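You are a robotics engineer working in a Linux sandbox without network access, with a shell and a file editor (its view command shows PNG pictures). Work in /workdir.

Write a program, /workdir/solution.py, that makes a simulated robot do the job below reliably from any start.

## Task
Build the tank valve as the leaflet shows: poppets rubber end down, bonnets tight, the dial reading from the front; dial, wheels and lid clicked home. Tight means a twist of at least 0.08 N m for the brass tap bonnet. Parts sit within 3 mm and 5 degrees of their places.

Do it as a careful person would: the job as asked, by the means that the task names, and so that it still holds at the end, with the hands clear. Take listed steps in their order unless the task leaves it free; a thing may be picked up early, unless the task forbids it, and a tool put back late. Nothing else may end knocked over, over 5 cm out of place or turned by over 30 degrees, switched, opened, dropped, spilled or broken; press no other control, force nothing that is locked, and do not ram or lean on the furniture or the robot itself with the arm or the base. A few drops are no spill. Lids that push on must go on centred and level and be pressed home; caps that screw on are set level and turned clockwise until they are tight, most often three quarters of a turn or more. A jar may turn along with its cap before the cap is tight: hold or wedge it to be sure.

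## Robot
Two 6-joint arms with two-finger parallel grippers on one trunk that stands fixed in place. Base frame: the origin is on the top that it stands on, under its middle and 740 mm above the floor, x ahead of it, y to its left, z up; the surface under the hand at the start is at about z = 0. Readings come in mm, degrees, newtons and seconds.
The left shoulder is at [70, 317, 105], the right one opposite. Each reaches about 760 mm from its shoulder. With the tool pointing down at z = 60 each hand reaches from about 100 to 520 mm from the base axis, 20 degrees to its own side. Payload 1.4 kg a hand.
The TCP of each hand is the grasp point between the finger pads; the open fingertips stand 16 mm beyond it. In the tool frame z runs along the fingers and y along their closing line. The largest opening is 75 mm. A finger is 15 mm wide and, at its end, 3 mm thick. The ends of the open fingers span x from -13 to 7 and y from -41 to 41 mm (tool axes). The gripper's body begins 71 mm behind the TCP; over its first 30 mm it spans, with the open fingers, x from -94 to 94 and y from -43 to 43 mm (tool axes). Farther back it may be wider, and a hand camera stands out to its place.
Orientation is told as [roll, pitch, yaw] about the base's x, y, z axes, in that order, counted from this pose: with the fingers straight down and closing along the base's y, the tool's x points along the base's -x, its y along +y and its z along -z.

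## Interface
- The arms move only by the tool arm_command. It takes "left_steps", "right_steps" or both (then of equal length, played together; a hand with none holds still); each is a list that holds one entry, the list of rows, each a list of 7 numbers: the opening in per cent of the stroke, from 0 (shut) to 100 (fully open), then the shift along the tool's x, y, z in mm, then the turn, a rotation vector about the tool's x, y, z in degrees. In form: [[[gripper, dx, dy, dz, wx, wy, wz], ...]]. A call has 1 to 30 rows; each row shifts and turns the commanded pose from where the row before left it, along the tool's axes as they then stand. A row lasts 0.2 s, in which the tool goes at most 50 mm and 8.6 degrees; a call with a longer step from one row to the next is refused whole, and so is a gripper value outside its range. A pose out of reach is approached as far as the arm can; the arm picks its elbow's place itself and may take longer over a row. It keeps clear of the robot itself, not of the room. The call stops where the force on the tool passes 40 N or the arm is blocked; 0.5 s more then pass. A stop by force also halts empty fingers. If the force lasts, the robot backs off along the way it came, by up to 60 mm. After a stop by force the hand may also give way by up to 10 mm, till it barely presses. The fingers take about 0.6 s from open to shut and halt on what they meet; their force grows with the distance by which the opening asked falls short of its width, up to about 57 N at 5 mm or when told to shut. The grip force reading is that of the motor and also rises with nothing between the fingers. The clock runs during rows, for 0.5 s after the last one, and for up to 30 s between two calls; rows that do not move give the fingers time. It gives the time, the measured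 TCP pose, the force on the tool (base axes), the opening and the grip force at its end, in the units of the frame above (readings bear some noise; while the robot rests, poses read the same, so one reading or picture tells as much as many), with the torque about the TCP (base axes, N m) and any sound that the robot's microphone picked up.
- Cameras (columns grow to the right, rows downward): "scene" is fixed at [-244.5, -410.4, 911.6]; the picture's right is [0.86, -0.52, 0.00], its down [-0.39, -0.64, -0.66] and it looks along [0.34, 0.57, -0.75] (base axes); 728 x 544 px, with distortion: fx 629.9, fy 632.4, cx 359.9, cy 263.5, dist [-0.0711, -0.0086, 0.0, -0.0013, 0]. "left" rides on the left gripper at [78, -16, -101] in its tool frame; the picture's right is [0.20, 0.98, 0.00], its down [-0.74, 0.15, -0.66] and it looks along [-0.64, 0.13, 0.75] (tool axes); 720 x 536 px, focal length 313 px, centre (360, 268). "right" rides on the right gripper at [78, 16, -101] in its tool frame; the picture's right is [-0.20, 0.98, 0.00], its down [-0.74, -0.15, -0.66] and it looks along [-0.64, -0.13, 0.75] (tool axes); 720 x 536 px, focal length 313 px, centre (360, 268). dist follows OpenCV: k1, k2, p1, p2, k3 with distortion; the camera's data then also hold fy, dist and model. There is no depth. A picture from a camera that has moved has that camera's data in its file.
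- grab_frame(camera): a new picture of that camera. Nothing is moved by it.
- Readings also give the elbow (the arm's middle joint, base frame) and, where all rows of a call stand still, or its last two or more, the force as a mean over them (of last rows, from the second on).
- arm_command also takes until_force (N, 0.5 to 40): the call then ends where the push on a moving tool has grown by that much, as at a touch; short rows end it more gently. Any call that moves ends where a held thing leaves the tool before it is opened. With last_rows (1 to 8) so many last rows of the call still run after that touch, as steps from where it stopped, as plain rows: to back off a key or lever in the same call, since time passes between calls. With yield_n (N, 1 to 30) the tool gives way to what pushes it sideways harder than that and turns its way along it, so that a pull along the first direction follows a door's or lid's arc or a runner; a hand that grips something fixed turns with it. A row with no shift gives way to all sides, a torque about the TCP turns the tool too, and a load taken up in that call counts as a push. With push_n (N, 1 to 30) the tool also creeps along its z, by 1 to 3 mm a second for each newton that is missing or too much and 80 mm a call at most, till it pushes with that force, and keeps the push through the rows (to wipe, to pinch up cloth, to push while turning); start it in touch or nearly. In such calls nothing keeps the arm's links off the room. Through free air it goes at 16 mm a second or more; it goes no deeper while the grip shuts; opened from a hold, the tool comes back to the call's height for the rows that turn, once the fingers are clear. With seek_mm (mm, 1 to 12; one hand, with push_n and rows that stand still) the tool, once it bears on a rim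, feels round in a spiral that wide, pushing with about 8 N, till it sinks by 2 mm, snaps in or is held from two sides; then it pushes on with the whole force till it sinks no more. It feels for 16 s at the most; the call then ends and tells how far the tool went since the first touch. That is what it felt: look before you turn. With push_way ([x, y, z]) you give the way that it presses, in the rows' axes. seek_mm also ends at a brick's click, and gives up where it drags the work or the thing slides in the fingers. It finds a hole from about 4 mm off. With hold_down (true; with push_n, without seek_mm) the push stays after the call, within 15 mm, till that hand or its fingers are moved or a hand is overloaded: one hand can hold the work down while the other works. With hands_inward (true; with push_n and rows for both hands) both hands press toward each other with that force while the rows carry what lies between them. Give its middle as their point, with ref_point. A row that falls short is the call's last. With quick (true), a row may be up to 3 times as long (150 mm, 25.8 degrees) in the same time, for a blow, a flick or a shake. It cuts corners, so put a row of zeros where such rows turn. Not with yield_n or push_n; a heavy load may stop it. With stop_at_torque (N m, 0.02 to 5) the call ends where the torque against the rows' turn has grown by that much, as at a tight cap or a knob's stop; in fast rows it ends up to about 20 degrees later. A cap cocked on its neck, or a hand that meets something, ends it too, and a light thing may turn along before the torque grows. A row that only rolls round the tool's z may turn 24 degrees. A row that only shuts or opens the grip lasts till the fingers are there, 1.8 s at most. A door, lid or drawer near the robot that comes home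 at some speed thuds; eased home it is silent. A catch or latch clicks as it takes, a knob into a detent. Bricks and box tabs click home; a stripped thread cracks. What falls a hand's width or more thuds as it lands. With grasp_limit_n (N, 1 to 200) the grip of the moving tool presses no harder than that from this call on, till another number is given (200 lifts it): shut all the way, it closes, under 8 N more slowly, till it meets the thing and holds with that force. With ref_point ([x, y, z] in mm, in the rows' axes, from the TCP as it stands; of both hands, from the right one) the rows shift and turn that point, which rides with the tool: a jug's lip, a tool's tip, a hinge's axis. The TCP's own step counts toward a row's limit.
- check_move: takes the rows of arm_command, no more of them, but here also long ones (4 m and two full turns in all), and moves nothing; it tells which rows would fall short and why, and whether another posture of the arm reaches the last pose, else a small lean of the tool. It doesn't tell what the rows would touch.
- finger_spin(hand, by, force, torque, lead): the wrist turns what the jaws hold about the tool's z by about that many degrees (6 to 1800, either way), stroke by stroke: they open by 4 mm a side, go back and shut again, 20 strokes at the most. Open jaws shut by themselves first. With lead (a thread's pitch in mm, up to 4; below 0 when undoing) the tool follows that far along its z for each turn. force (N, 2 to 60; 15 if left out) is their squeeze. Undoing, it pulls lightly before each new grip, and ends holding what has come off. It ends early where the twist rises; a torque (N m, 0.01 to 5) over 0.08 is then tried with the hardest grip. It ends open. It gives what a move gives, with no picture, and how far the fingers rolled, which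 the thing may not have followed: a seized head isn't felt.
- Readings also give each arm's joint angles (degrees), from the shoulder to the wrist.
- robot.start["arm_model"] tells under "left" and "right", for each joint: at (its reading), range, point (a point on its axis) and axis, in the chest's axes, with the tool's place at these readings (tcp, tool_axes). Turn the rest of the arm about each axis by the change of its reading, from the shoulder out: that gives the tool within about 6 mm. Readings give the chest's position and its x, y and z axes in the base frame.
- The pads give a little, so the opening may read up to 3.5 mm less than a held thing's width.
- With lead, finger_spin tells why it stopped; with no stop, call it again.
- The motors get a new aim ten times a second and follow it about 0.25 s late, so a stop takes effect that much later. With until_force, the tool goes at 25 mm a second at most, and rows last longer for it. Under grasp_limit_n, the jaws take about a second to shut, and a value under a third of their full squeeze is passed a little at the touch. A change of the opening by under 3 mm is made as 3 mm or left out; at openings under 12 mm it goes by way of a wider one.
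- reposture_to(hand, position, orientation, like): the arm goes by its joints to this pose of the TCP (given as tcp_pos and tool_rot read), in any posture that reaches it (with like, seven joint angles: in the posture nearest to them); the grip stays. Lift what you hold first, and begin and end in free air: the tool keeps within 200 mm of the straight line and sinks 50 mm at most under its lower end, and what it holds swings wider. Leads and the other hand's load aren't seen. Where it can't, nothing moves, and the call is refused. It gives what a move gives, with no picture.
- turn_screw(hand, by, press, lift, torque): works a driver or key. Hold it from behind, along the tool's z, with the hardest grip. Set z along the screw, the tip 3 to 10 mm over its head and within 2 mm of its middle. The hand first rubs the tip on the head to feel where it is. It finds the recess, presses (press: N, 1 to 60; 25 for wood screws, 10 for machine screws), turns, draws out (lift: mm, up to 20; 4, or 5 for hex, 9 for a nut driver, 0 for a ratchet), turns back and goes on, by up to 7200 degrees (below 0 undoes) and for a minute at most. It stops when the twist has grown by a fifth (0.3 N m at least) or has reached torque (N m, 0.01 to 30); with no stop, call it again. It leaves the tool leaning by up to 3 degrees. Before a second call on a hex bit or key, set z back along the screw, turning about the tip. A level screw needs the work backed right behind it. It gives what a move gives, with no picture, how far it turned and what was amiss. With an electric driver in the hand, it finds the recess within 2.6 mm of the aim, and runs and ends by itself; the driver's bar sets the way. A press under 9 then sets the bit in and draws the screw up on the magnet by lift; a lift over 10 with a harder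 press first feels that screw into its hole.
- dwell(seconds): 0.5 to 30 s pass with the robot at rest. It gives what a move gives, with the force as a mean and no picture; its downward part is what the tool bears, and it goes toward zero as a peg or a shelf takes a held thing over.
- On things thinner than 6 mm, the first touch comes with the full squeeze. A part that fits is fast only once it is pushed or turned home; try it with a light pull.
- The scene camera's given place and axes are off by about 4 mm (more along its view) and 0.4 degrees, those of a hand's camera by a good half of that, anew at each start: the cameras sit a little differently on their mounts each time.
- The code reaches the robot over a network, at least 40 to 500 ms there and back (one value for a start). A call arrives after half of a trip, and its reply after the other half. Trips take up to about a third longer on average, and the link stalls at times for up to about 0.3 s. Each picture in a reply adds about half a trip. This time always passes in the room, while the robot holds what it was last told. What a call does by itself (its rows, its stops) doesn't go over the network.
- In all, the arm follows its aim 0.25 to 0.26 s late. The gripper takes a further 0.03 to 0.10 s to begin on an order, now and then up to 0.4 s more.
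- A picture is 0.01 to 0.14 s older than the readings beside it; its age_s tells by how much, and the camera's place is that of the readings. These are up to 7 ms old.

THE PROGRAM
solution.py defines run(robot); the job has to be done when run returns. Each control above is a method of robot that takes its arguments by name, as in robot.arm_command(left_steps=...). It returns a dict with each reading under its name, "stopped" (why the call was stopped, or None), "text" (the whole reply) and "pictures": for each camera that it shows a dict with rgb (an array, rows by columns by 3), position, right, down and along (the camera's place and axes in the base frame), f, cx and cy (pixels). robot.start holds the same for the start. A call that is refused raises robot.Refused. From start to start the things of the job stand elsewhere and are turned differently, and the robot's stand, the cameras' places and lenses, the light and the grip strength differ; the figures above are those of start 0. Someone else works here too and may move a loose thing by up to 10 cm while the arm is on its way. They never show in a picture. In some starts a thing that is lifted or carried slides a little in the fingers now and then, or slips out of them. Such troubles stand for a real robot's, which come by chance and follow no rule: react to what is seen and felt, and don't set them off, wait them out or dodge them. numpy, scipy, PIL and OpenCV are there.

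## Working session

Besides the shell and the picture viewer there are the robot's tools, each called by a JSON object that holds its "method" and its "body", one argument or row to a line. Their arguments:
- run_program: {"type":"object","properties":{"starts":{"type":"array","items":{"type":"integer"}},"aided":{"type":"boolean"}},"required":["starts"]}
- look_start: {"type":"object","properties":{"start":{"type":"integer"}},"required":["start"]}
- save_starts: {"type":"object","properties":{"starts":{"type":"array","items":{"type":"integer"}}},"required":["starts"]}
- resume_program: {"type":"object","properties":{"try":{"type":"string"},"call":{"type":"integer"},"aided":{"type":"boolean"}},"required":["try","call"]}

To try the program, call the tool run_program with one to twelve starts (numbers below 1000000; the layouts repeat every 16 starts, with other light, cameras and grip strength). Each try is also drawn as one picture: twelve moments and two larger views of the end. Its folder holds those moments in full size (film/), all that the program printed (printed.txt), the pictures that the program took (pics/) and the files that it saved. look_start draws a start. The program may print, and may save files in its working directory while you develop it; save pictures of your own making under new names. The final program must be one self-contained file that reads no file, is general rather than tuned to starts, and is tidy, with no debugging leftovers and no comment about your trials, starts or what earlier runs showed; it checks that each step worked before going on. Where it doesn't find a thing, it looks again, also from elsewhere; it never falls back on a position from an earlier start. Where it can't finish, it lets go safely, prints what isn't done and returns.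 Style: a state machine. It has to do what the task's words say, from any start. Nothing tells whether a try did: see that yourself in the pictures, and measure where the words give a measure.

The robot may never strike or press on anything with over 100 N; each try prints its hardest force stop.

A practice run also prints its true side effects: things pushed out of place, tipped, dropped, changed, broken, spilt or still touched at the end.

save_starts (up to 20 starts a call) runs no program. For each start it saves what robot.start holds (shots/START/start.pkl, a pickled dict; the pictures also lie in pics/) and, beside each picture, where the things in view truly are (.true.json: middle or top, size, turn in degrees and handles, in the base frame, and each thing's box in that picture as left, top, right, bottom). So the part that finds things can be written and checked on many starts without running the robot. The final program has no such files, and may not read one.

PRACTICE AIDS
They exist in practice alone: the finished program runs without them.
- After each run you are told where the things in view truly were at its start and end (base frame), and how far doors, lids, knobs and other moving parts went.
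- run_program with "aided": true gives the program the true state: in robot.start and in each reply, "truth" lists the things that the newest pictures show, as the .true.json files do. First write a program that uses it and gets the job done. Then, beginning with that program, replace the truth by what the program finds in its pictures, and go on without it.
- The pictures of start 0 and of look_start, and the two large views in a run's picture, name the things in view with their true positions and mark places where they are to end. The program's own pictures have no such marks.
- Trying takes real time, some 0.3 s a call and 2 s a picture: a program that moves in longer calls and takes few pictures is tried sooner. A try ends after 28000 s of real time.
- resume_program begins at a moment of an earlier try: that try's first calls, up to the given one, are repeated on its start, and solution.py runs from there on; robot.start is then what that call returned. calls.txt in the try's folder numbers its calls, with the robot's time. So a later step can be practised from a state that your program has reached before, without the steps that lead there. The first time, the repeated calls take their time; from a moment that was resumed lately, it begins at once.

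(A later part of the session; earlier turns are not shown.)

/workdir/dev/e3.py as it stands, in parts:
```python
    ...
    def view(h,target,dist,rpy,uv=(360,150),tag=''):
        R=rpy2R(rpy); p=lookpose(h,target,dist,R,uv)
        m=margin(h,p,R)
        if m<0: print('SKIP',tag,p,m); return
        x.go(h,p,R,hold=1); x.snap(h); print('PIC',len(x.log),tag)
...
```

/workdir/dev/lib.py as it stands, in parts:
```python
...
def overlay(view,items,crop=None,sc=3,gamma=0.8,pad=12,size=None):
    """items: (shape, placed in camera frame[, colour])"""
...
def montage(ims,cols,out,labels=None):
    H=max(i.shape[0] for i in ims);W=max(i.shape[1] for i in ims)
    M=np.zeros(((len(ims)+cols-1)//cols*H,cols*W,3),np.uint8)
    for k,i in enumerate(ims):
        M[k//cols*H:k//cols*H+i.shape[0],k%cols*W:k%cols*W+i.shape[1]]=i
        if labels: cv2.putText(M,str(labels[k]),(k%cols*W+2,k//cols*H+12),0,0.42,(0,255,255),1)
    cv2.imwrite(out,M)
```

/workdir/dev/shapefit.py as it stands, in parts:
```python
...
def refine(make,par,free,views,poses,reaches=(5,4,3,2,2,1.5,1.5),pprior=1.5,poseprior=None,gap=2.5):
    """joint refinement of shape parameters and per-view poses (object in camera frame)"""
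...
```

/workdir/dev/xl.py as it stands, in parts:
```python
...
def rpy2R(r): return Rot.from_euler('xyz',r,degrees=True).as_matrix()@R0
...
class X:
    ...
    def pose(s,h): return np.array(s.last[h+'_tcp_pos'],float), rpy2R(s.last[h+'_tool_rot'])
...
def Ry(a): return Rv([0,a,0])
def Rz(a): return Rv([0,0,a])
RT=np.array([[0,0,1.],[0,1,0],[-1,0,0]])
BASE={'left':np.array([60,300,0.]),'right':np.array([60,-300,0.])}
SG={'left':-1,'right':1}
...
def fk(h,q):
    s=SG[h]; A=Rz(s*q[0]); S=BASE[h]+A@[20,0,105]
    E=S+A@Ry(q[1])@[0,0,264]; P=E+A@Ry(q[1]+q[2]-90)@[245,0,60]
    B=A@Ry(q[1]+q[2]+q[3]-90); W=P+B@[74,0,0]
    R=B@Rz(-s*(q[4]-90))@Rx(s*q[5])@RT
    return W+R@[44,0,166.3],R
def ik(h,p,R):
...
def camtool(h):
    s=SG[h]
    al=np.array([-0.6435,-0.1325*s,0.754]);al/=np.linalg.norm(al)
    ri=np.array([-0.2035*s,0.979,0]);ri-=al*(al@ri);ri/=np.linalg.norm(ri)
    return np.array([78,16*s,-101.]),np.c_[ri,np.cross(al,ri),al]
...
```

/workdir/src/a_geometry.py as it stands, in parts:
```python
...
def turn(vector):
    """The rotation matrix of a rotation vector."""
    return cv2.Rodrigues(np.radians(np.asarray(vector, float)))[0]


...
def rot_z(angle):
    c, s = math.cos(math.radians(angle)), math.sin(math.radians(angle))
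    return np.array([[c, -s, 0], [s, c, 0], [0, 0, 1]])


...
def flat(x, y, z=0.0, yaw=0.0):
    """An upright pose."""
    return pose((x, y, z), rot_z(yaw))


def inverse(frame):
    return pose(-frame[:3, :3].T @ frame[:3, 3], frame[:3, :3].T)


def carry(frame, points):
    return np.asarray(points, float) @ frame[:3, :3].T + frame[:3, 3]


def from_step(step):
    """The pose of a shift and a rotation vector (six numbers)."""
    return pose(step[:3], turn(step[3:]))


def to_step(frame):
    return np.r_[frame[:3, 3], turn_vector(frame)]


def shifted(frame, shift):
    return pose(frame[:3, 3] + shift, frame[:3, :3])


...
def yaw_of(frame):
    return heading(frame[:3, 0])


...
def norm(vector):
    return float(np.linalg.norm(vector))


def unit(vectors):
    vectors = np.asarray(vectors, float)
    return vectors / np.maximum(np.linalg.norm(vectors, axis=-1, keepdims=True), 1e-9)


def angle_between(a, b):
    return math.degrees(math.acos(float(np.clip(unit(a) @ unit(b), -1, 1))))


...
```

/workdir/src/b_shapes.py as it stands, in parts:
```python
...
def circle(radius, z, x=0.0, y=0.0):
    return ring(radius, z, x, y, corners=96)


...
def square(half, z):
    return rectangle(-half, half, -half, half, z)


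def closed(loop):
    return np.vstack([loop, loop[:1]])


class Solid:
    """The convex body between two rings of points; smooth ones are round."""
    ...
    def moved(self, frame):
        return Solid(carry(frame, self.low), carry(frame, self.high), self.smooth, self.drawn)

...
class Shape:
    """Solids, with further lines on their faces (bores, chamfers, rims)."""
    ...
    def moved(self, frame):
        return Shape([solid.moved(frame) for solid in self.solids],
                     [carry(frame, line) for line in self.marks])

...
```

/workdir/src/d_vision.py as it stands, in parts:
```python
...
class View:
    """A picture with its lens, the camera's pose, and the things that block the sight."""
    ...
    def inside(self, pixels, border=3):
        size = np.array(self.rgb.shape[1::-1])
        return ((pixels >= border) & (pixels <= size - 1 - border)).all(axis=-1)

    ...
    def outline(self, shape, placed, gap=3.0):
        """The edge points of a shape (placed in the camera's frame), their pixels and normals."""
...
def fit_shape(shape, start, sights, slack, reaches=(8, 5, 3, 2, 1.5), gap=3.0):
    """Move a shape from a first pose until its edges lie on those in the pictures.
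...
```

```bash
cd /workdir && cat >> src/d_vision.py <<'EOF'
def edge_maps(view, spread):
    """For eight directions of the normal: how clear an edge lies near each pixel."""
    if spread not in view.maps:
        image = cv2.GaussianBlur(view.image, (0, 0), 0.7)
        scale = 1 / np.sqrt(image.mean(axis=2) + 15)
        dx, dy = (cv2.Sobel(image, cv2.CV_32F, *order, scale=0.125) for order in ((1, 0), (0, 1)))
        xx, xy, yy = (np.sum(a * b, axis=2) * scale ** 2 for a, b in ((dx, dx), (dx, dy), (dy, dy)))
        strength = np.clip((np.sqrt(xx + yy) - 0.12) / 0.6, 0, 1)
        kernel = cv2.getStructuringElement(cv2.MORPH_ELLIPSE, (2 * spread + 1,) * 2)
        maps = []
        for angle in np.arange(8) * np.pi / 8:
            c, s = math.cos(angle), math.sin(angle)
            share = (c * c * xx + 2 * c * s * xy + s * s * yy) / (xx + yy + 1e-9)
            plain = cv2.dilate((strength * share ** 3).astype(np.float32), kernel)
            maps.append(cv2.GaussianBlur(plain, (0, 0), 0.5 * spread + 0.3))
        view.maps[spread] = np.array(maps)
    return view.maps[spread]


def search_shape(view, shape, poses, shifts, keep=3, spread=2):
    """Try a shape at the poses, each with every shift, and return the best few as (score, pose)."""
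    maps, to_camera, found = edge_maps(view, spread), inverse(view.camera), []
    height, width = maps.shape[1:]
    moves = shifts @ to_camera[:3, :3].T
    for start in poses:
        points, _, normals = view.outline(shape, to_camera @ start, gap=5.0)
        if len(points) < 10:
            continue
        thin = slice(None, None, 1 + len(points) // 200)
        points, normals = points[thin], normals[thin]
        bins = np.round(np.arctan2(normals[:, 1], normals[:, 0]) * 8 / np.pi).astype(int) % 8
        pixels = np.round(view.pixels(carry(to_camera @ start, points) + moves[:, None])).astype(int)
        scores = maps[bins, np.clip(pixels[..., 1], 0, height - 1),
                      np.clip(pixels[..., 0], 0, width - 1)].mean(axis=1)
        found.append((float(scores.max()), shifted(start, shifts[scores.argmax()])))
    return sorted(found, key=lambda item: -item[0])[:keep]


def level_shifts(reach, step, heights=(0.0,)):
    span = np.arange(-(reach // step), reach // step + 1) * step
    return np.array([(x, y, z) for x in span for y in span for z in heights
                     if math.hypot(x, y) <= reach + 1e-6], float)


EOF
sed -i 's/        self.blockers = \[\]      # (shape, its pose in the camera.s frame, margin)/&\n        self.maps = {}/' src/d_vision.py
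cat > dev/ba3.py <<'EOF'
from shapefit import *
def make(a,ch,pz,pt,dr,dz,gx,gR,gr,gz,tx,ty,tR,tr,tz,b,bz,r1,r2,z2,z3,r3):
    S=[bar(r3,z3,z2,drawn='high low'),bar(r2,z2,0,top=r1,drawn='high'),box(-a,a,-a,a,0,pz,drawn='low high'),Solid(square(a,pz),square(a-ch,pt),drawn='high'),bar(dr,pt,dz),bar(gR,dz,gz,gx),bar(tR,dz,tz,tx,ty),bar(tR,dz,tz,tx,-ty)]
    S+=[bar(4.3,pt,bz,sx*b,sy*b,drawn='high') for sx in (-1,1) for sy in (-1,1)]
    S+=[box(tx+11,tx+28,y-6,y+6,tz-14,tz-2,drawn='') for y in (ty,-ty)]
    return Shape(S,[closed(circle(gr,gz,gx)),closed(circle(tr,tz,tx,ty)),closed(circle(tr,tz,tx,-ty))])
par=dict(a=51.5,ch=2.5,pz=5,pt=8,dr=45.4,dz=22,gx=-22.7,gR=17.4,gr=10.5,gz=35,tx=14.4,ty=28,tR=12.7,tr=8.6,tz=39,b=40.3,bz=12,r1=98,r2=103,z2=-12,z3=-36,r3=105)
if __name__=='__main__':
  sh=make(**par); res={}
  for st,V0 in ((9,(311,-15)),(13,(309,-14)),(8,(305,-15))):
    D=pickle.load(open(f'runs/007_start{st}/views.pkl','rb')); res[st]=[]
    for i,d in enumerate(D):
        v=View(d[2])
        if i: v.blockers=[(Shape([box(-1,1,-0.18,1,0.5,1).moved(np.eye(4))]),np.eye(4),0)][:0]
        c=search_shape(v,sh,[flat(*V0,36,y) for y in range(-24,25,6)],level_shifts(36,3,(-8,0,8)),keep=3)
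        fits=[fit_shape(sh,p,[(v,v.camera)],[20,20,15,5,5,8],reaches=(8,6,4,3,2,1.5),gap=5) for s,p in c]
        f=max(fits,key=lambda f:f.quality)
        res[st].append((inverse(v.camera)@f.pose,f.quality))
        if i%10==0: print(st,i,round(c[0][0],2),round(f.quality,2),to_step(f.pose))
  pickle.dump(res,open('dev/ba3.pkl','wb'))
EOF
time python3 dev/ba3.py
```

```text
9 0 0.93 0.73 [323.87  10.15  17.26  -0.81   0.71   0.23]
9 10 0.44 0.29 [317.46  18.64  37.94  -1.77  -1.51   5.86]
9 20 0.55 0.73 [305.7   19.1   44.86   3.97  -3.03   5.45]
9 30 0.38 0.24 [310.06  -8.78  43.3   -1.49   0.3    5.5 ]
9 40 0.54 0.41 [310.17  22.81  27.36   0.55   0.87   4.53]
9 50 0.77 0.76 [316.55   8.9   31.96  -0.57   2.     2.96]
9 60 0.82 0.75 [315.21   4.02  29.17  -0.59   2.24   3.17]
9 70 0.75 0.73 [315.12   6.5   27.16  -0.47   3.1    2.98]
9 80 0.83 0.73 [314.2    1.15  29.27  -0.98   2.08   2.83]
13 0 0.95 0.73 [327.17   1.01   8.75  -1.53   0.71  -0.59]
13 10 0.83 0.74 [308.13 -20.21  23.05  -3.08   2.75  -1.32]
13 20 0.79 0.8 [316.39 -19.75  27.41  -0.9    4.07  -1.29]
13 30 0.79 0.74 [315.5  -19.71  21.1   -4.08   2.71  -1.2 ]
13 40 0.75 0.63 [317.22 -18.31  22.13  -1.48   5.01  -1.46]
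13 50 0.75 0.71 [307.44 -15.    43.33  -2.91  -0.65  -0.5 ]
13 60 0.78 0.72 [315.88 -16.12  46.93  -2.75  -1.99  -0.13]
13 70 0.84 0.72 [312.99 -19.83  45.03  -3.12  -0.84   0.03]
13 80 0.84 0.72 [315.05 -17.13  45.81  -2.66  -2.18  -0.12]
8 0 0.59 0.44 [336.63 -23.09  19.03   0.83   1.18  -1.38]
8 10 0.87 0.77 [317.89 -13.7   32.28  -2.02   0.66  -1.82]
8 20 0.78 0.8 [317.83  -4.07  33.46  -1.     1.49  -1.78]
8 30 0.8 0.73 [323.29 -14.    33.32  -2.85   0.64  -1.68]
8 40 0.77 0.62 [318.54  -7.    31.05  -1.68   2.46  -1.73]
8 50 0.74 0.7 [311.83   6.15  33.14  -0.73   3.4    0.6 ]
8 60 0.85 0.72 [313.8   -0.37  33.96  -1.28   2.45   0.38]
8 70 0.78 0.66 [310.65   1.53  30.06  -1.     3.38   0.2 ]
8 80 0.83 0.71 [312.21   0.27  33.88  -1.1    2.3    0.13]
real	1m34.310s
user	1m32.091s
sys	0m1.378s
```

```bash
cd /workdir && cat > dev/ba4.py <<'EOF'
from ba3 import *
res=pickle.load(open('dev/ba3.pkl','rb'))
views=[];poses=[]
for st in (9,13,8):
    D=pickle.load(open(f'runs/007_start{st}/views.pkl','rb'))
    c=[(angle_between(inverse(T)[:3,3],UP),i) for i,(T,q) in enumerate(res[st]) if i and q>0.68 and norm(T[:3,3])<290]
    c.sort(reverse=True); print(st,len(c),[round(a) for a,i in c[:10]], sum(q>0.6 for T,q in res[st]))
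    for a,i in c[:8]+c[10::6]: views.append(View(D[i][2])); poses.append(res[st][i][0])
par,poses=refine(make,par,[k for k in par if k not in('ty',)],views,poses,reaches=(3,3,2,2,1.5,1.5),pprior=2,gap=4)
pickle.dump(par,open('dev/ba4.pkl','wb'))
ims=[overlay(views[i],[(make(**par),poses[i])],size=720,gamma=0.65) for i in (0,1,len(views)//2,-12)]
montage(ims,2,'v/a.png')
EOF
time python3 dev/ba4.py
```

```text
9 34 [49, 48, 47, 45, 43, 40, 36, 34, 33, 32] 52
13 46 [50, 50, 50, 48, 47, 40, 39, 39, 39, 38] 75
8 41 [48, 47, 46, 44, 40, 38, 37, 36, 33, 32] 76
a=51.80(0.04)  ch=2.57(0.02)  pz=8.28(0.06)  pt=11.66(0.05)  dr=45.59(0.03)  dz=25.09(0.06)  gx=-22.80(0.03)  gR=17.43(0.02)  gr=10.50(0.03)  gz=37.52(0.07)  tx=14.56(0.03)  tR=12.82(0.02)  tr=8.47(0.03)  tz=41.77(0.06)  b=40.40(0.04)  bz=14.78(0.07)  r1=99.40(0.07)  r2=103.00(2.00)  z2=-12.94(0.19)  z3=-36.49(0.39)  r3=103.83(0.08) inl 0.8
real	0m16.518s
user	0m18.392s
sys	0m0.920s
```

View /workdir/v/a.png

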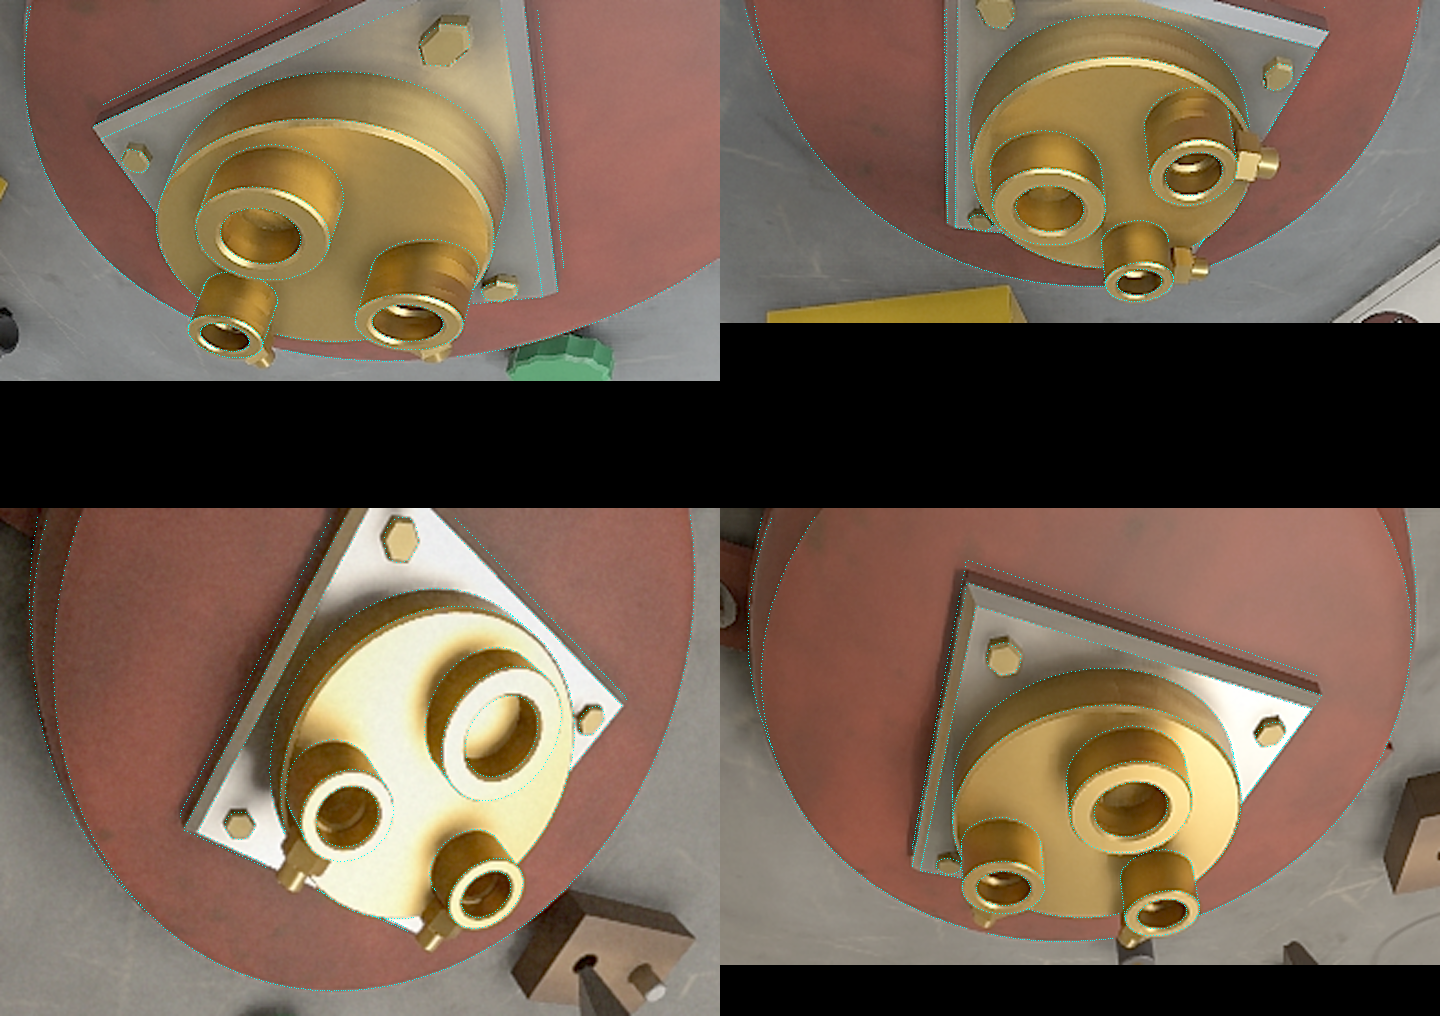

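```bash
cd /workdir && cat > dev/ba5.py <<'EOF'
from shapefit import *
def make(a,ch,p0,pz,pt,dr,dz,gx,gR,gr,gz,tx,ty,tR,tr,tz,b,bz,r1,z1,z2,r3,z3):
    S=[bar(r3,z3,z2,drawn='high low'),bar(r3-.01,z2,z1,top=r1,drawn='high'),box(-a,a,-a,a,p0,pz,drawn='low high'),Solid(square(a,pz),square(a-ch,pt),drawn='high'),bar(dr,pt,dz),bar(gR,dz,gz,gx),bar(tR,dz,tz,tx,ty),bar(tR,dz,tz,tx,-ty)]
    S+=[bar(4.1,pt,bz,sx*b,sy*b,drawn='high') for sx in (-1,1) for sy in (-1,1)]
    S+=[box(tx+11,tx+28,y-6,y+6,tz-14,tz-2,drawn='') for y in (ty,-ty)]
    return Shape(S,[closed(circle(gr,gz,gx)),closed(circle(tr,tz,tx,ty)),closed(circle(tr,tz,tx,-ty))])
par=dict(a=50,ch=2.5,p0=0,pz=4.8,pt=8,dr=44,dz=21,gx=-22,gR=16.8,gr=10.1,gz=33,tx=14,ty=27,tR=12.4,tr=8.2,tz=37,b=39,bz=11,r1=95.8,z1=-3.2,z2=-15.7,r3=100,z3=-38)
if __name__=='__main__':
  res=pickle.load(open('dev/ba3.pkl','rb'))
  views=[];poses=[];side=[]
  for st in (9,13,8):
    D=pickle.load(open(f'runs/007_start{st}/views.pkl','rb'))
    c=[(angle_between(inverse(T)[:3,3],UP),i) for i,(T,q) in enumerate(res[st]) if i and q>0.62]
    c.sort(reverse=True)
    for a,i in c[:12]+c[14::6]:
        T=res[st][i][0]@flat(0,0,.3); T[:3,3]*=27/28
        v=View(D[i][2]); f=fit_shape(make(**par),T,[(v,np.eye(4))],[9,9,9,3,3,3],reaches=(3,2))
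        views.append(v); poses.append(f.pose)
        e=inverse(T)[:3,3]; p=np.r_[unit(e[:2])*100,-40]; side.append(a*v.inside(v.pixels(carry(T,p)),10))
  par,poses=refine(make,par,[k for k in par if k not in('a','pt')],views,poses,reaches=(3,2,2,1.5,1.5),pprior=2,gap=4)
  pickle.dump(par,open('dev/ba4.pkl','wb'))
  o=np.argsort(side)[::-1]
  ims=[overlay(views[i],[(make(**par),poses[i])],size=720,gamma=0.65,pad=25) for i in o[:4]]
  montage(ims,2,'v/a.png')
EOF
time python3 dev/ba5.py
```

```text
ch=2.49(0.02)  p0=-0.10(0.04)  pz=4.78(0.03)  dr=44.00(0.01)  dz=21.02(0.03)  gx=-21.96(0.02)  gR=16.89(0.02)  gr=10.10(0.03)  gz=33.14(0.04)  tx=14.04(0.02)  ty=27.02(0.02)  tR=12.38(0.01)  tr=8.09(0.02)  tz=37.15(0.03)  b=39.01(0.03)  bz=11.18(0.05)  r1=95.93(0.03)  z1=-3.25(0.03)  z2=-20.39(0.10)  r3=100.58(0.03)  z3=-38.29(0.11) inl 0.82
real	0m25.405s
user	0m28.845s
sys	0m1.676s
```

View /workdir/v/a.png

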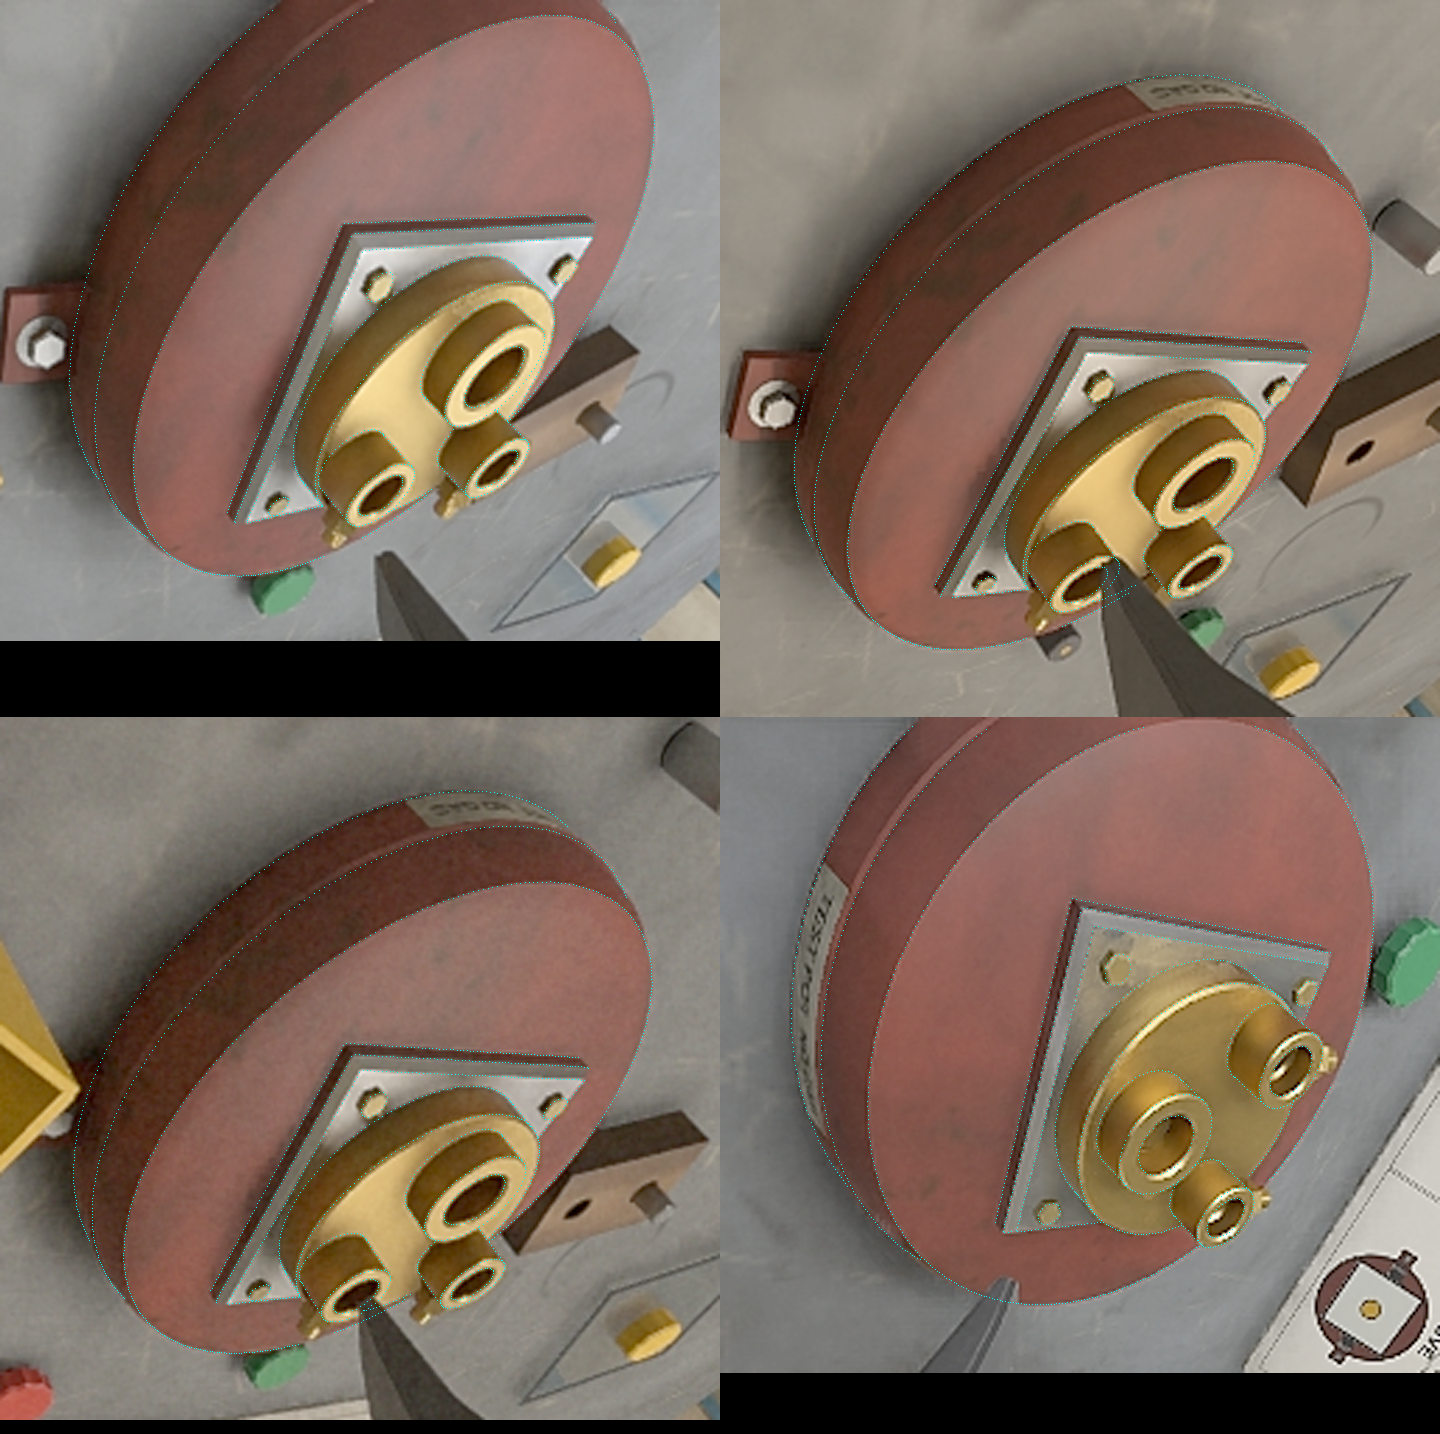

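```bash
cd /workdir && cat > src/c_parts.py <<'EOF'
# --------------------------------------------------------------------------------------
# The valve and its parts. A part's frame has its origin under its middle as it stands.
# The valve's x points from its front to its back, its y to the left.
# --------------------------------------------------------------------------------------

TANK_TOP, WELL_TOP, TAP_TOP = 40.0, 73.0, 77.0
WELL = (-22.0, 0.0)
LEFT_TAP, RIGHT_TAP = (14.0, 27.0), (14.0, -27.0)

VALVE = Shape(
    [bar(100.6, 1.7, 19.6, drawn="low high"), bar(100.5, 19.6, 36.75, top=95.9, drawn="high"),
     box(-50, 50, -50, 50, TANK_TOP, 44.8, drawn="low high"),
     Solid(square(50, 44.8), square(47.5, 48), drawn="high"),
     bar(44, 48, 61), bar(16.9, 61, WELL_TOP, *WELL)]
    + [bar(12.4, 61, TAP_TOP, *tap) for tap in (LEFT_TAP, RIGHT_TAP)]
    + [box(25, 42, y - 6, y + 6, 63, 75, drawn="") for _, y in (LEFT_TAP, RIGHT_TAP)]
    + [bar(4.1, 48, 51.2, x, y, drawn="high") for x in (-39, 39) for y in (-39, 39)],
    [closed(circle(10.1, WELL_TOP, *WELL))]
    + [closed(circle(8.1, TAP_TOP, *tap)) for tap in (LEFT_TAP, RIGHT_TAP)])

EOF
cat > dev/ba6.py <<'EOF'
from lib import *
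from multiprocessing import Pool
old=pickle.load(open('dev/ba3.pkl','rb'))
def job(st):
    D=pickle.load(open(f'runs/007_start{st}/views.pkl','rb')); out=[]
    good=[View(d[2]).camera@T for d,(T,q) in list(zip(D,old[st]))[1:] if q>0.65]
    c=np.median([g[:3,3] for g in good],0); y=np.median([yaw_of(g) for g in good])
    for i,d in enumerate(D):
        v=View(d[2]); T,q=old[st][i]
        if q>0.62:
            T=T@flat(0,0,.3); T[:3,3]*=27/28; cands=[v.camera@T@flat(0,0,-40)]
        else:
            cands=[p for s,p in search_shape(v,VALVE,[pose((c[0],c[1],0),turn([a,b,0])@rot_z(y+k)) for k in (-4,0,4) for a,b in((0,0),(3,3),(-3,3),(3,-3),(-3,-3))],level_shifts(36,3,(-12,-4,4,12)),keep=4)]
        f=max([fit_shape(VALVE,p,[(v,v.camera)],[20,20,15,5,5,8],reaches=(6,4,3,2,1.5),gap=4) for p in cands],key=lambda f:f.quality)
        out.append(dict(h=d[0],r=d[1],cam=v.camera,T=inverse(v.camera)@f.pose,q=f.quality,info=f.information,q0=d[3] if i else None,q1=d[4] if i else None))
    print(st,sum(o['q']>0.6 for o in out),to_step(out[0]['cam']@out[0]['T']))
    return out
if __name__=='__main__':
    with Pool(2) as p: R=dict(zip((9,13,8),p.map(job,(9,13,8))))
    pickle.dump(R,open('dev/ba6.pkl','wb'))
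EOF
export OMP_NUM_THREADS=1; time python3 dev/ba6.py
cat > dev/err1.py <<'EOF'
from lib import *
from xl import fk,ik,camtool,rpy2R,SG,BASE
R=pickle.load(open('dev/ba6.pkl','rb'))
def FK(h,q): p,M=fk(h,q); return pose(p,M)
def gtorque(h,q):
    # gravity torque per joint for a rough mass model, by numeric potential
    def U(q):
        from xl import Rz,Ry
        s=SG[h];A=Rz(s*q[0]);S=A@[20,0,105];E=S+A@Ry(q[1])@[0,0,264];P=E+A@Ry(q[1]+q[2]-90)@[245,0,60];W=P+A@Ry(q[1]+q[2]+q[3]-90)@[74,0,0]
        T=FK(h,q); G=carry(T,[-35,0,-105])
        return 9.81e-3*(1.24*(S[2]+E[2])/2+0.85*(E[2]+P[2])/2+0.46*(P[2]+W[2])/2+0.35*W[2]+0.55*G[2])
    return np.array([-(U(q+d)-U(q-d))/np.radians(0.2) for d in 0.1*np.eye(6)])
def run(st,mode):
    O=[o for o in R[st][1:] if o['q']>0.62]
    for o in O:
        h=o['h']; o['j']=np.delete(o['r'][h+'_joint angles'],2); o['tau']=gtorque(h,o['j']); o['dir']=np.sign(o['q1']-o['q0'])
        o['tool']=pose(o['r'][h+'_tcp_pos'],rpy2R(o['r'][h+'_tool_rot'])); o['mount']=inverse(o['tool'])@o['cam']
    M={h:pose(*camtool(h)) for h in('left','right')}
    def res(x,raw=False):
        V=flat(x[0],x[1],x[3],x[2]); out=[]
        for o in O:
            k=4+(o['h']=='left')*36; p=x[k:k+36]
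            dq=p[:6]+('g' in mode)*p[12:18]*o['tau']+('b' in mode)*p[18:24]*o['dir']+('s' in mode)*p[24:30]*np.tanh(o['tau']/0.1)
            B=pose(BASE[o['h']])@from_step(('B' in mode)*p[30:36])@pose(-BASE[o['h']])
            Tt=B@FK(o['h'],o['j']+dq)
            C=Tt@M[o['h']]@from_step(p[6:12])
            e=to_step(inverse(C)@V@inverse(o['T'])); o['e']=e
            out.append(e*[1,1,1,4,4,4])
        if raw: return np.array(out)/[1,1,1,4,4,4]
        return np.r_[np.concatenate(out),x[3]/3,np.tile([.2]*6+[.5]*3+[3]*3+[.2]*6+[.5]*12+[.2]*3+[.5]*3,2)*x[4:]]
    x=np.r_[315,-10,0,0,np.zeros(72)]
    s=least_squares(res,x,loss='soft_l1'); e=res(s.x,True)
    print(st,mode,'V',s.x[:4],'rms',e.std(0))
    return s.x,O
if __name__=='__main__':
  for st in R:
    for mode in ('','g','gb','gs','gbsB'):
        x,O=run(st,mode)
        if mode in('gbsB',):
            for k,h in ((4,'right'),(40,'left')): print('   ',h,*x[k:k+36].reshape(6,6),sep='\n       ')
    print('mount spread',np.std([to_step(inverse(O[0]['mount'])@o['mount']) for o in O if o['h']=='right'],0), 'tau',np.mean([o['tau'] for o in O],0),np.std([o['tau'] for o in O],0))
EOF
time python3 dev/err1.py
```

```text
9 75 [308.69   0.26   1.75  -0.31  -0.02   0.43]
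13 81 [316.31 -15.    -0.26  -0.85   0.15  -0.52]
8 80 [326.84  -6.75  -0.71  -0.71   0.73   0.06]
9  V [311.01  -6.13  -2.4    2.84] rms [0.68 1.11 1.12 0.19 0.22 0.2 ]
9 g V [310.92  -6.09  -2.41   2.59] rms [0.64 1.11 1.07 0.19 0.2  0.19]
9 gb V [311.05  -6.6   -2.46   3.11] rms [0.66 1.02 1.03 0.19 0.18 0.18]
9 gs V [310.98  -6.04  -2.41   2.26] rms [0.63 1.11 1.05 0.19 0.2  0.18]
9 gbsB V [304.89  -6.01  -2.27   0.98] rms [0.35 0.41 0.35 0.09 0.09 0.07]
   
       right
       [-1.75  0.63  0.16  4.84  0.23  5.59]
       [ 1.62  0.11  2.73 -0.12  0.17  0.06]
       [0.   0.04 0.01 0.08 0.36 0.07]
       [-0.07 -0.02 -0.   -0.01 -0.04 -0.04]
       [0.   0.1  0.03 0.27 0.22 0.1 ]
       [ 0.35 -1.25 -3.66  0.01 -1.16 -0.27]
   
       left
       [ 2.21  1.02 -0.96 -0.68  1.02 -2.7 ]
       [-1.79  1.57 -0.9  -0.02  0.05  0.18]
       [ 0.    0.04  0.16  0.26  0.22 -0.07]
       [-0.1  -0.    0.01  0.02 -0.05 -0.01]
       [ 0.    0.16 -0.15  0.1   0.18 -0.02]
       [-0.35  1.25  0.36 -0.06 -1.45 -0.33]
mount spread [0.46 0.33 0.3  0.04 0.03 0.04] tau [-0.    5.72  4.58  0.22  0.01 -0.  ] [0.   1.74 0.21 0.2  0.1  0.01]
13  V [319.48  11.     2.87  -0.52] rms [0.69 0.91 0.96 0.18 0.17 0.17]
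13 g V [319.54  11.02   2.86  -0.58] rms [0.67 0.89 0.94 0.17 0.16 0.17]
13 gb V [319.7   11.07   2.86   0.32] rms [0.68 0.79 0.9  0.16 0.15 0.16]
13 gs V [319.58  11.09   2.86  -0.97] rms [0.65 0.89 0.93 0.16 0.16 0.17]
13 gbsB V [314.71  10.55   2.78   0.16] rms [0.43 0.5  0.5  0.1  0.08 0.08]
   
       right
       [ 2.49  0.38 -0.06 -4.41  0.38 -1.2 ]
       [ 0.44 -1.27 -5.9  -0.27 -0.15 -0.2 ]
       [ 0.    0.06  0.11  0.16 -0.26  0.06]
       [-0.07 -0.03 -0.   -0.01 -0.04 -0.04]
       [ 0.   -0.08 -0.01  0.04  0.33  0.11]
       [-0.42  0.53  2.12  0.12 -1.07  0.36]
   
       left
       [-2.41  0.33 -0.1   3.16 -0.35  0.11]
       [ 1.87  0.28  6.53 -0.16  0.09 -0.04]
       [-0.    0.04  0.09  0.16  0.5  -0.04]
       [-0.1  -0.01  0.   -0.01 -0.03 -0.02]
       [-0.    0.05 -0.02  0.16  0.15  0.11]
       [ 0.42 -0.53 -2.75  0.02 -0.92  0.35]
mount spread [0.25 0.23 0.21 0.07 0.08 0.07] tau [0.   5.48 4.6  0.24 0.01 0.  ] [0.   1.93 0.23 0.22 0.1  0.01]
8  V [322.87   4.14   0.69  -1.09] rms [0.6  1.05 1.   0.17 0.19 0.19]
8 g V [323.1    4.06   0.66  -1.17] rms [0.57 1.04 0.95 0.17 0.18 0.18]
8 gb V [323.33   4.18   0.68  -0.31] rms [0.58 0.94 0.91 0.16 0.17 0.16]
8 gs V [323.11   4.13   0.65  -1.45] rms [0.56 1.04 0.94 0.16 0.18 0.17]
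8 gbsB V [318.02   5.08   0.88   0.16] rms [0.38 0.51 0.41 0.1  0.1  0.07]
   
       right
       [ 0.52  0.07 -0.25 -2.02 -0.96 -1.92]
       [-0.44  1.34  3.17 -0.03 -0.06 -0.02]
       [ 0.    0.05  0.05  0.28 -0.91  0.06]
       [-0.07 -0.02  0.01  0.01 -0.06 -0.05]
       [-0.    0.08 -0.04  0.07  0.35  0.09]
       [-0.07  0.78 -0.33 -0.09 -0.7   0.08]
   
       left
       [-0.17  0.4   0.19 -0.58  2.32  0.12]
       [-0.31  2.39  4.65 -0.12  0.1   0.1 ]
       [ 0.    0.05  0.06  0.28  0.2  -0.11]
       [-0.08 -0.02  0.02  0.02 -0.04 -0.02]
       [ 0.    0.06  0.03  0.13  0.13 -0.08]
       [ 0.07 -0.78 -0.12  0.   -1.19  0.03]
mount spread [0.35 0.34 0.44 0.06 0.05 0.04] tau [0.   5.48 4.6  0.24 0.01 0.  ] [0.   1.93 0.23 0.22 0.1  0.01]
real	0m19.601s
user	0m33.865s
sys	0m0.583s

real	3m43.324s
user	3m40.141s
sys	0m0.091s
```

```bash
cd /workdir && cat > dev/err2.py <<'EOF'
from lib import *
from xl import ik,camtool,rpy2R,SG,BASE,RT
R=pickle.load(open('dev/ba6.pkl','rb'))
def rot(ax,a):
    a=np.radians(a);c,s=np.cos(a),np.sin(a);T=np.tile(np.eye(4),(len(a),1,1));i,j=(ax+1)%3,(ax+2)%3
    T[:,i,i]=c;T[:,j,j]=c;T[:,i,j]=-s;T[:,j,i]=s;return T
def chain(h,q,L=np.zeros(8),flex=None,tw=np.zeros(4)):
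    s=SG[h]; n=len(q); o=np.ones(n)
    A=pose(BASE[h])@rot(2,s*q[:,0])
    if flex is not None: A=A@rot(1,flex)
    S=A@pose([20+L[0],L[6],105+L[1]])@rot(0,o*tw[0])@rot(1,q[:,1]); E=S@pose([0,0,264+L[2]])@rot(0,o*tw[1])@rot(1,q[:,2]-90); P=E@pose([245+L[3],0,60])@rot(0,o*tw[2])@rot(1,q[:,3])
    W=P@pose([74+L[4],L[7],L[5]])@rot(0,o*tw[3])@rot(2,-s*(q[:,4]-90))@rot(0,s*q[:,5])@pose(rotation=RT)
    return S,E,P,W,W@pose([44,0,166.3])
def gt(h,q):
    def U(q):
        S,E,P,W,T=[c for c in chain(h,q)]; G=(T@[-35,0,-105,1])[:,2]; z=lambda a:a[:,2,3]
        return 9.81e-3*(1.24*(z(S)+z(E))/2+0.85*(z(E)+z(P))/2+0.46*(z(P)+z(W))/2+0.35*z(W)+0.55*G)
    return np.array([-(U(q+d)-U(q-d))/np.radians(0.2) for d in 0.1*np.eye(6)]).T
TERMS=dict(off=(6,5),cam=(6,[3,3,5,.3,.3,.3]),g=(6,[.3]*3+[2]*3),b=(6,.3),s=(6,.5),B=(6,[5,5,5,2,2,2]),L=(8,3),flex=(1,.5),f=(1,2),tw=(4,.5),sin=(12,.5),gain=(6,1))
def run(st,mode,src='tool',show=False):
    D={}
    for h in('right','left'):
        O=[o for o in R[st][1:] if o['q']>0.62 and o['h']==h]; M=pose(*camtool(h))
        if src=='q': q=np.array([np.delete(o['r'][h+'_joint angles'],2) for o in O])
        elif src=='tool': q=np.array([ik(h,o['r'][h+'_tcp_pos'],rpy2R(o['r'][h+'_tool_rot'])) for o in O])
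        else: q=np.array([ik(h,(t:=o['cam']@inverse(M))[:3,3],t[:3,:3]) for o in O])
        D[h]=(q,gt(h,q),np.sign([o['q1']-o['q0'] for o in O]),np.array([o['T'] for o in O]),M)
    terms=['off','cam']+mode.split(); sig=np.concatenate([np.broadcast_to(TERMS[t][1],TERMS[t][0]) for t in terms]); n=len(sig)
    def unpack(x):
        p={t:np.zeros(TERMS[t][0]) for t in TERMS};k=0
        for t in terms: p[t]=x[k:k+TERMS[t][0]];k+=TERMS[t][0]
        return p
    def res(x,raw=False):
        V=flat(x[0],x[1],x[3],x[2]); out=[]
        for k,h in enumerate(D):
            q,tau,dr,T,M=D[h]; p=unpack(x[4+k*n:4+(k+1)*n])
            dq=p['off']+p['g']*tau+p['b']*dr+p['s']*np.tanh(tau/0.05)+p['sin'][:6]*np.sin(np.radians(q))+p['sin'][6:]*np.cos(np.radians(q))+p['gain']*(q-q.mean(0))/100
            C=pose(BASE[h])@from_step(p['B'])@pose(-BASE[h])@chain(h,q+dq,p['L'],p['flex']*tau[:,1],p['tw'])[-1]@M@from_step(p['cam'])
            T=T.copy();T[:,2,3]*=1+p['f']/100
            E=np.linalg.inv(C@T)@V@flat(0,0,70); E=flat(0,0,-70)@E
            out.append(np.c_[E[:,:3,3],Rotation.from_matrix(E[:,:3,:3]).as_rotvec(degrees=True)])
        out=np.vstack(out)
        if raw: return out
        return np.r_[(out/[.4,.4,.4,.1,.1,.1]).ravel(),x[3]/2,x[4:]/np.tile(sig,2)]
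    s=least_squares(res,np.r_[315,-10,0,0,np.zeros(2*n)],loss='soft_l1',x_scale='jac'); e=res(s.x,True)
    print(st,src,'%-12s'%mode,'V',s.x[:4],'rms',e.std(0),round(s.cost))
    if show:
        for k in (0,1): print('     ',{t:v.round(2).tolist() for t,v in unpack(s.x[4+k*n:4+(k+1)*n]).items() if t in terms})
if __name__=='__main__':
  for st in (13,8):
    for src in('q','tool','cam'): run(st,'B',src)
    for m in ('','L','flex','f','tw','sin','gain','g','b','s','B b','B b g','B b s','B b f','B b L','B b tw','B b gain','B b flex','B b sin'): run(st,m)
EOF
export OMP_NUM_THREADS=1; time python3 dev/err2.py
```

```text
13 q B            V [315.52  11.2    2.84   0.23] rms [0.66 0.66 0.48 0.13 0.1  0.12] 263
13 tool B            V [315.24  11.3    2.87   0.29] rms [0.68 0.6  0.38 0.12 0.1  0.12] 248
13 cam B            V [314.28  11.29   2.93   0.49] rms [0.64 0.62 0.4  0.13 0.1  0.12] 241
13 tool              V [319.17  11.58   2.91  -0.88] rms [0.98 0.82 0.96 0.2  0.11 0.17] 496
13 tool L            V [318.26  10.86   2.8    0.59] rms [0.81 0.67 0.96 0.18 0.11 0.18] 432
13 tool flex         V [319.13  11.12   2.86  -1.14] rms [0.99 0.82 0.96 0.2  0.11 0.17] 492
13 tool f            V [319.1   11.64   2.91  -0.78] rms [0.97 0.84 0.96 0.2  0.11 0.17] 494
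13 tool tw           V [317.62  11.74   2.87   0.84] rms [0.79 0.67 1.04 0.17 0.1  0.13] 399
13 tool sin          V [319.81   9.76   2.74   0.85] rms [0.95 0.73 0.89 0.2  0.11 0.17] 460
13 tool gain         V [319.77   9.68   2.72   0.71] rms [0.95 0.75 0.95 0.2  0.11 0.17] 471
13 tool g            V [319.75  10.71   2.8   -1.4 ] rms [0.95 0.79 0.98 0.2  0.1  0.18] 474
13 tool b            V [319.88  11.37   2.87  -0.35] rms [0.88 0.8  0.93 0.21 0.1  0.15] 447
13 tool s            V [319.47  11.55   2.86  -2.1 ] rms [0.94 0.81 0.96 0.2  0.1  0.17] 482
13 tool B b          V [315.4   11.2    2.84   0.33] rms [0.56 0.58 0.32 0.12 0.09 0.1 ] 196
13 tool B b g        V [314.51  10.78   2.81   0.11] rms [0.54 0.5  0.26 0.1  0.09 0.09] 165
13 tool B b s        V [315.32  10.95   2.8    0.14] rms [0.51 0.56 0.32 0.11 0.08 0.1 ] 172
13 tool B b f        V [315.33  11.2    2.84   0.33] rms [0.57 0.59 0.3  0.12 0.09 0.1 ] 195
13 tool B b L        V [315.02  10.66   2.78   0.41] rms [0.53 0.52 0.26 0.12 0.09 0.1 ] 183
13 tool B b tw       V [315.21  11.19   2.8    0.34] rms [0.55 0.53 0.32 0.12 0.09 0.1 ] 190
13 tool B b gain     V [314.51  10.65   2.79   0.46] rms [0.52 0.52 0.27 0.11 0.1  0.09] 173
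13 tool B b flex     V [315.14  10.98   2.82   0.35] rms [0.56 0.57 0.29 0.12 0.1  0.1 ] 192
13 tool B b sin      V [314.45  10.45   2.76   0.47] rms [0.52 0.49 0.26 0.1  0.1  0.09] 169
8 q B            V [318.46   5.72   0.94   0.34] rms [0.65 0.58 0.41 0.13 0.09 0.12] 248
8 tool B            V [318.43   5.54   0.9    0.38] rms [0.62 0.52 0.38 0.13 0.09 0.12] 228
8 cam B            V [318.33   6.26   0.91   0.56] rms [0.61 0.51 0.4  0.12 0.09 0.12] 224
8 tool              V [322.06   4.89   0.73  -1.68] rms [0.89 0.77 1.1  0.21 0.13 0.19] 509
8 tool L            V [322.07   5.71   0.79   0.96] rms [0.77 0.63 1.08 0.17 0.11 0.19] 421
8 tool flex         V [322.26   4.84   0.74  -1.82] rms [0.91 0.79 1.08 0.2  0.13 0.18] 506
8 tool f            V [321.98   4.85   0.72  -1.59] rms [0.88 0.78 1.1  0.21 0.13 0.19] 508
8 tool tw           V [320.44   5.46   0.78   0.12] rms [0.71 0.61 1.21 0.17 0.1  0.12] 396
8 tool sin          V [323.42   3.29   0.57   0.81] rms [0.85 0.65 0.98 0.18 0.12 0.18] 444
8 tool gain         V [323.5    3.38   0.56   0.83] rms [0.86 0.68 1.03 0.19 0.12 0.18] 455
8 tool g            V [323.23   4.12   0.61  -2.02] rms [0.84 0.76 1.07 0.19 0.11 0.18] 463
8 tool b            V [322.95   4.89   0.71  -0.98] rms [0.8  0.69 1.08 0.19 0.12 0.16] 451
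8 tool s            V [322.41   4.67   0.66  -2.77] rms [0.86 0.79 1.09 0.19 0.11 0.19] 490
8 tool B b          V [318.55   5.48   0.9    0.38] rms [0.5  0.48 0.32 0.12 0.08 0.1 ] 179
8 tool B b g        V [317.93   5.39   0.89   0.08] rms [0.48 0.42 0.22 0.11 0.07 0.09] 149
8 tool B b s        V [318.56   5.18   0.85   0.1 ] rms [0.47 0.47 0.32 0.1  0.07 0.09] 160
8 tool B b f        V [318.53   5.49   0.91   0.38] rms [0.51 0.48 0.32 0.12 0.08 0.1 ] 179
8 tool B b L        V [318.17   6.02   0.96   0.46] rms [0.47 0.44 0.24 0.12 0.08 0.1 ] 165
8 tool B b tw       V [318.69   5.42   0.88   0.39] rms [0.49 0.48 0.32 0.12 0.08 0.1 ] 175
8 tool B b gain     V [317.72   5.55   0.89   0.61] rms [0.46 0.44 0.26 0.11 0.08 0.08] 154
8 tool B b flex     V [318.35   5.57   0.91   0.44] rms [0.51 0.46 0.29 0.12 0.08 0.1 ] 176
8 tool B b sin      V [317.66   5.37   0.87   0.61] rms [0.45 0.43 0.26 0.11 0.08 0.08] 151
real	0m32.072s
user	0m31.561s
sys	0m0.119s
```

```bash
cd /workdir
cat > dev/f1.py <<'EOF'
from lib import *
from xl import camtool
ims=[]
for n,w in (('033',75),('026',22),('019',0)):
    im=cv2.imread(f'runs/006_start8/pics/{n}_right.png'); ims.append(im)
a=np.vstack([cv2.resize(ims[0][190:470,100:660],None,fx=2.6,fy=2.6,interpolation=cv2.INTER_CUBIC),np.hstack([cv2.resize(i[190:470,220:500],None,fx=2.6,fy=2.6,interpolation=cv2.INTER_CUBIC) for i in ims[1:]])])
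cv2.imwrite('v/a.png',(255*(a/255.)**0.55).astype(np.uint8))
EOF
python3 dev/f1.py
```

```text
(no output)
```

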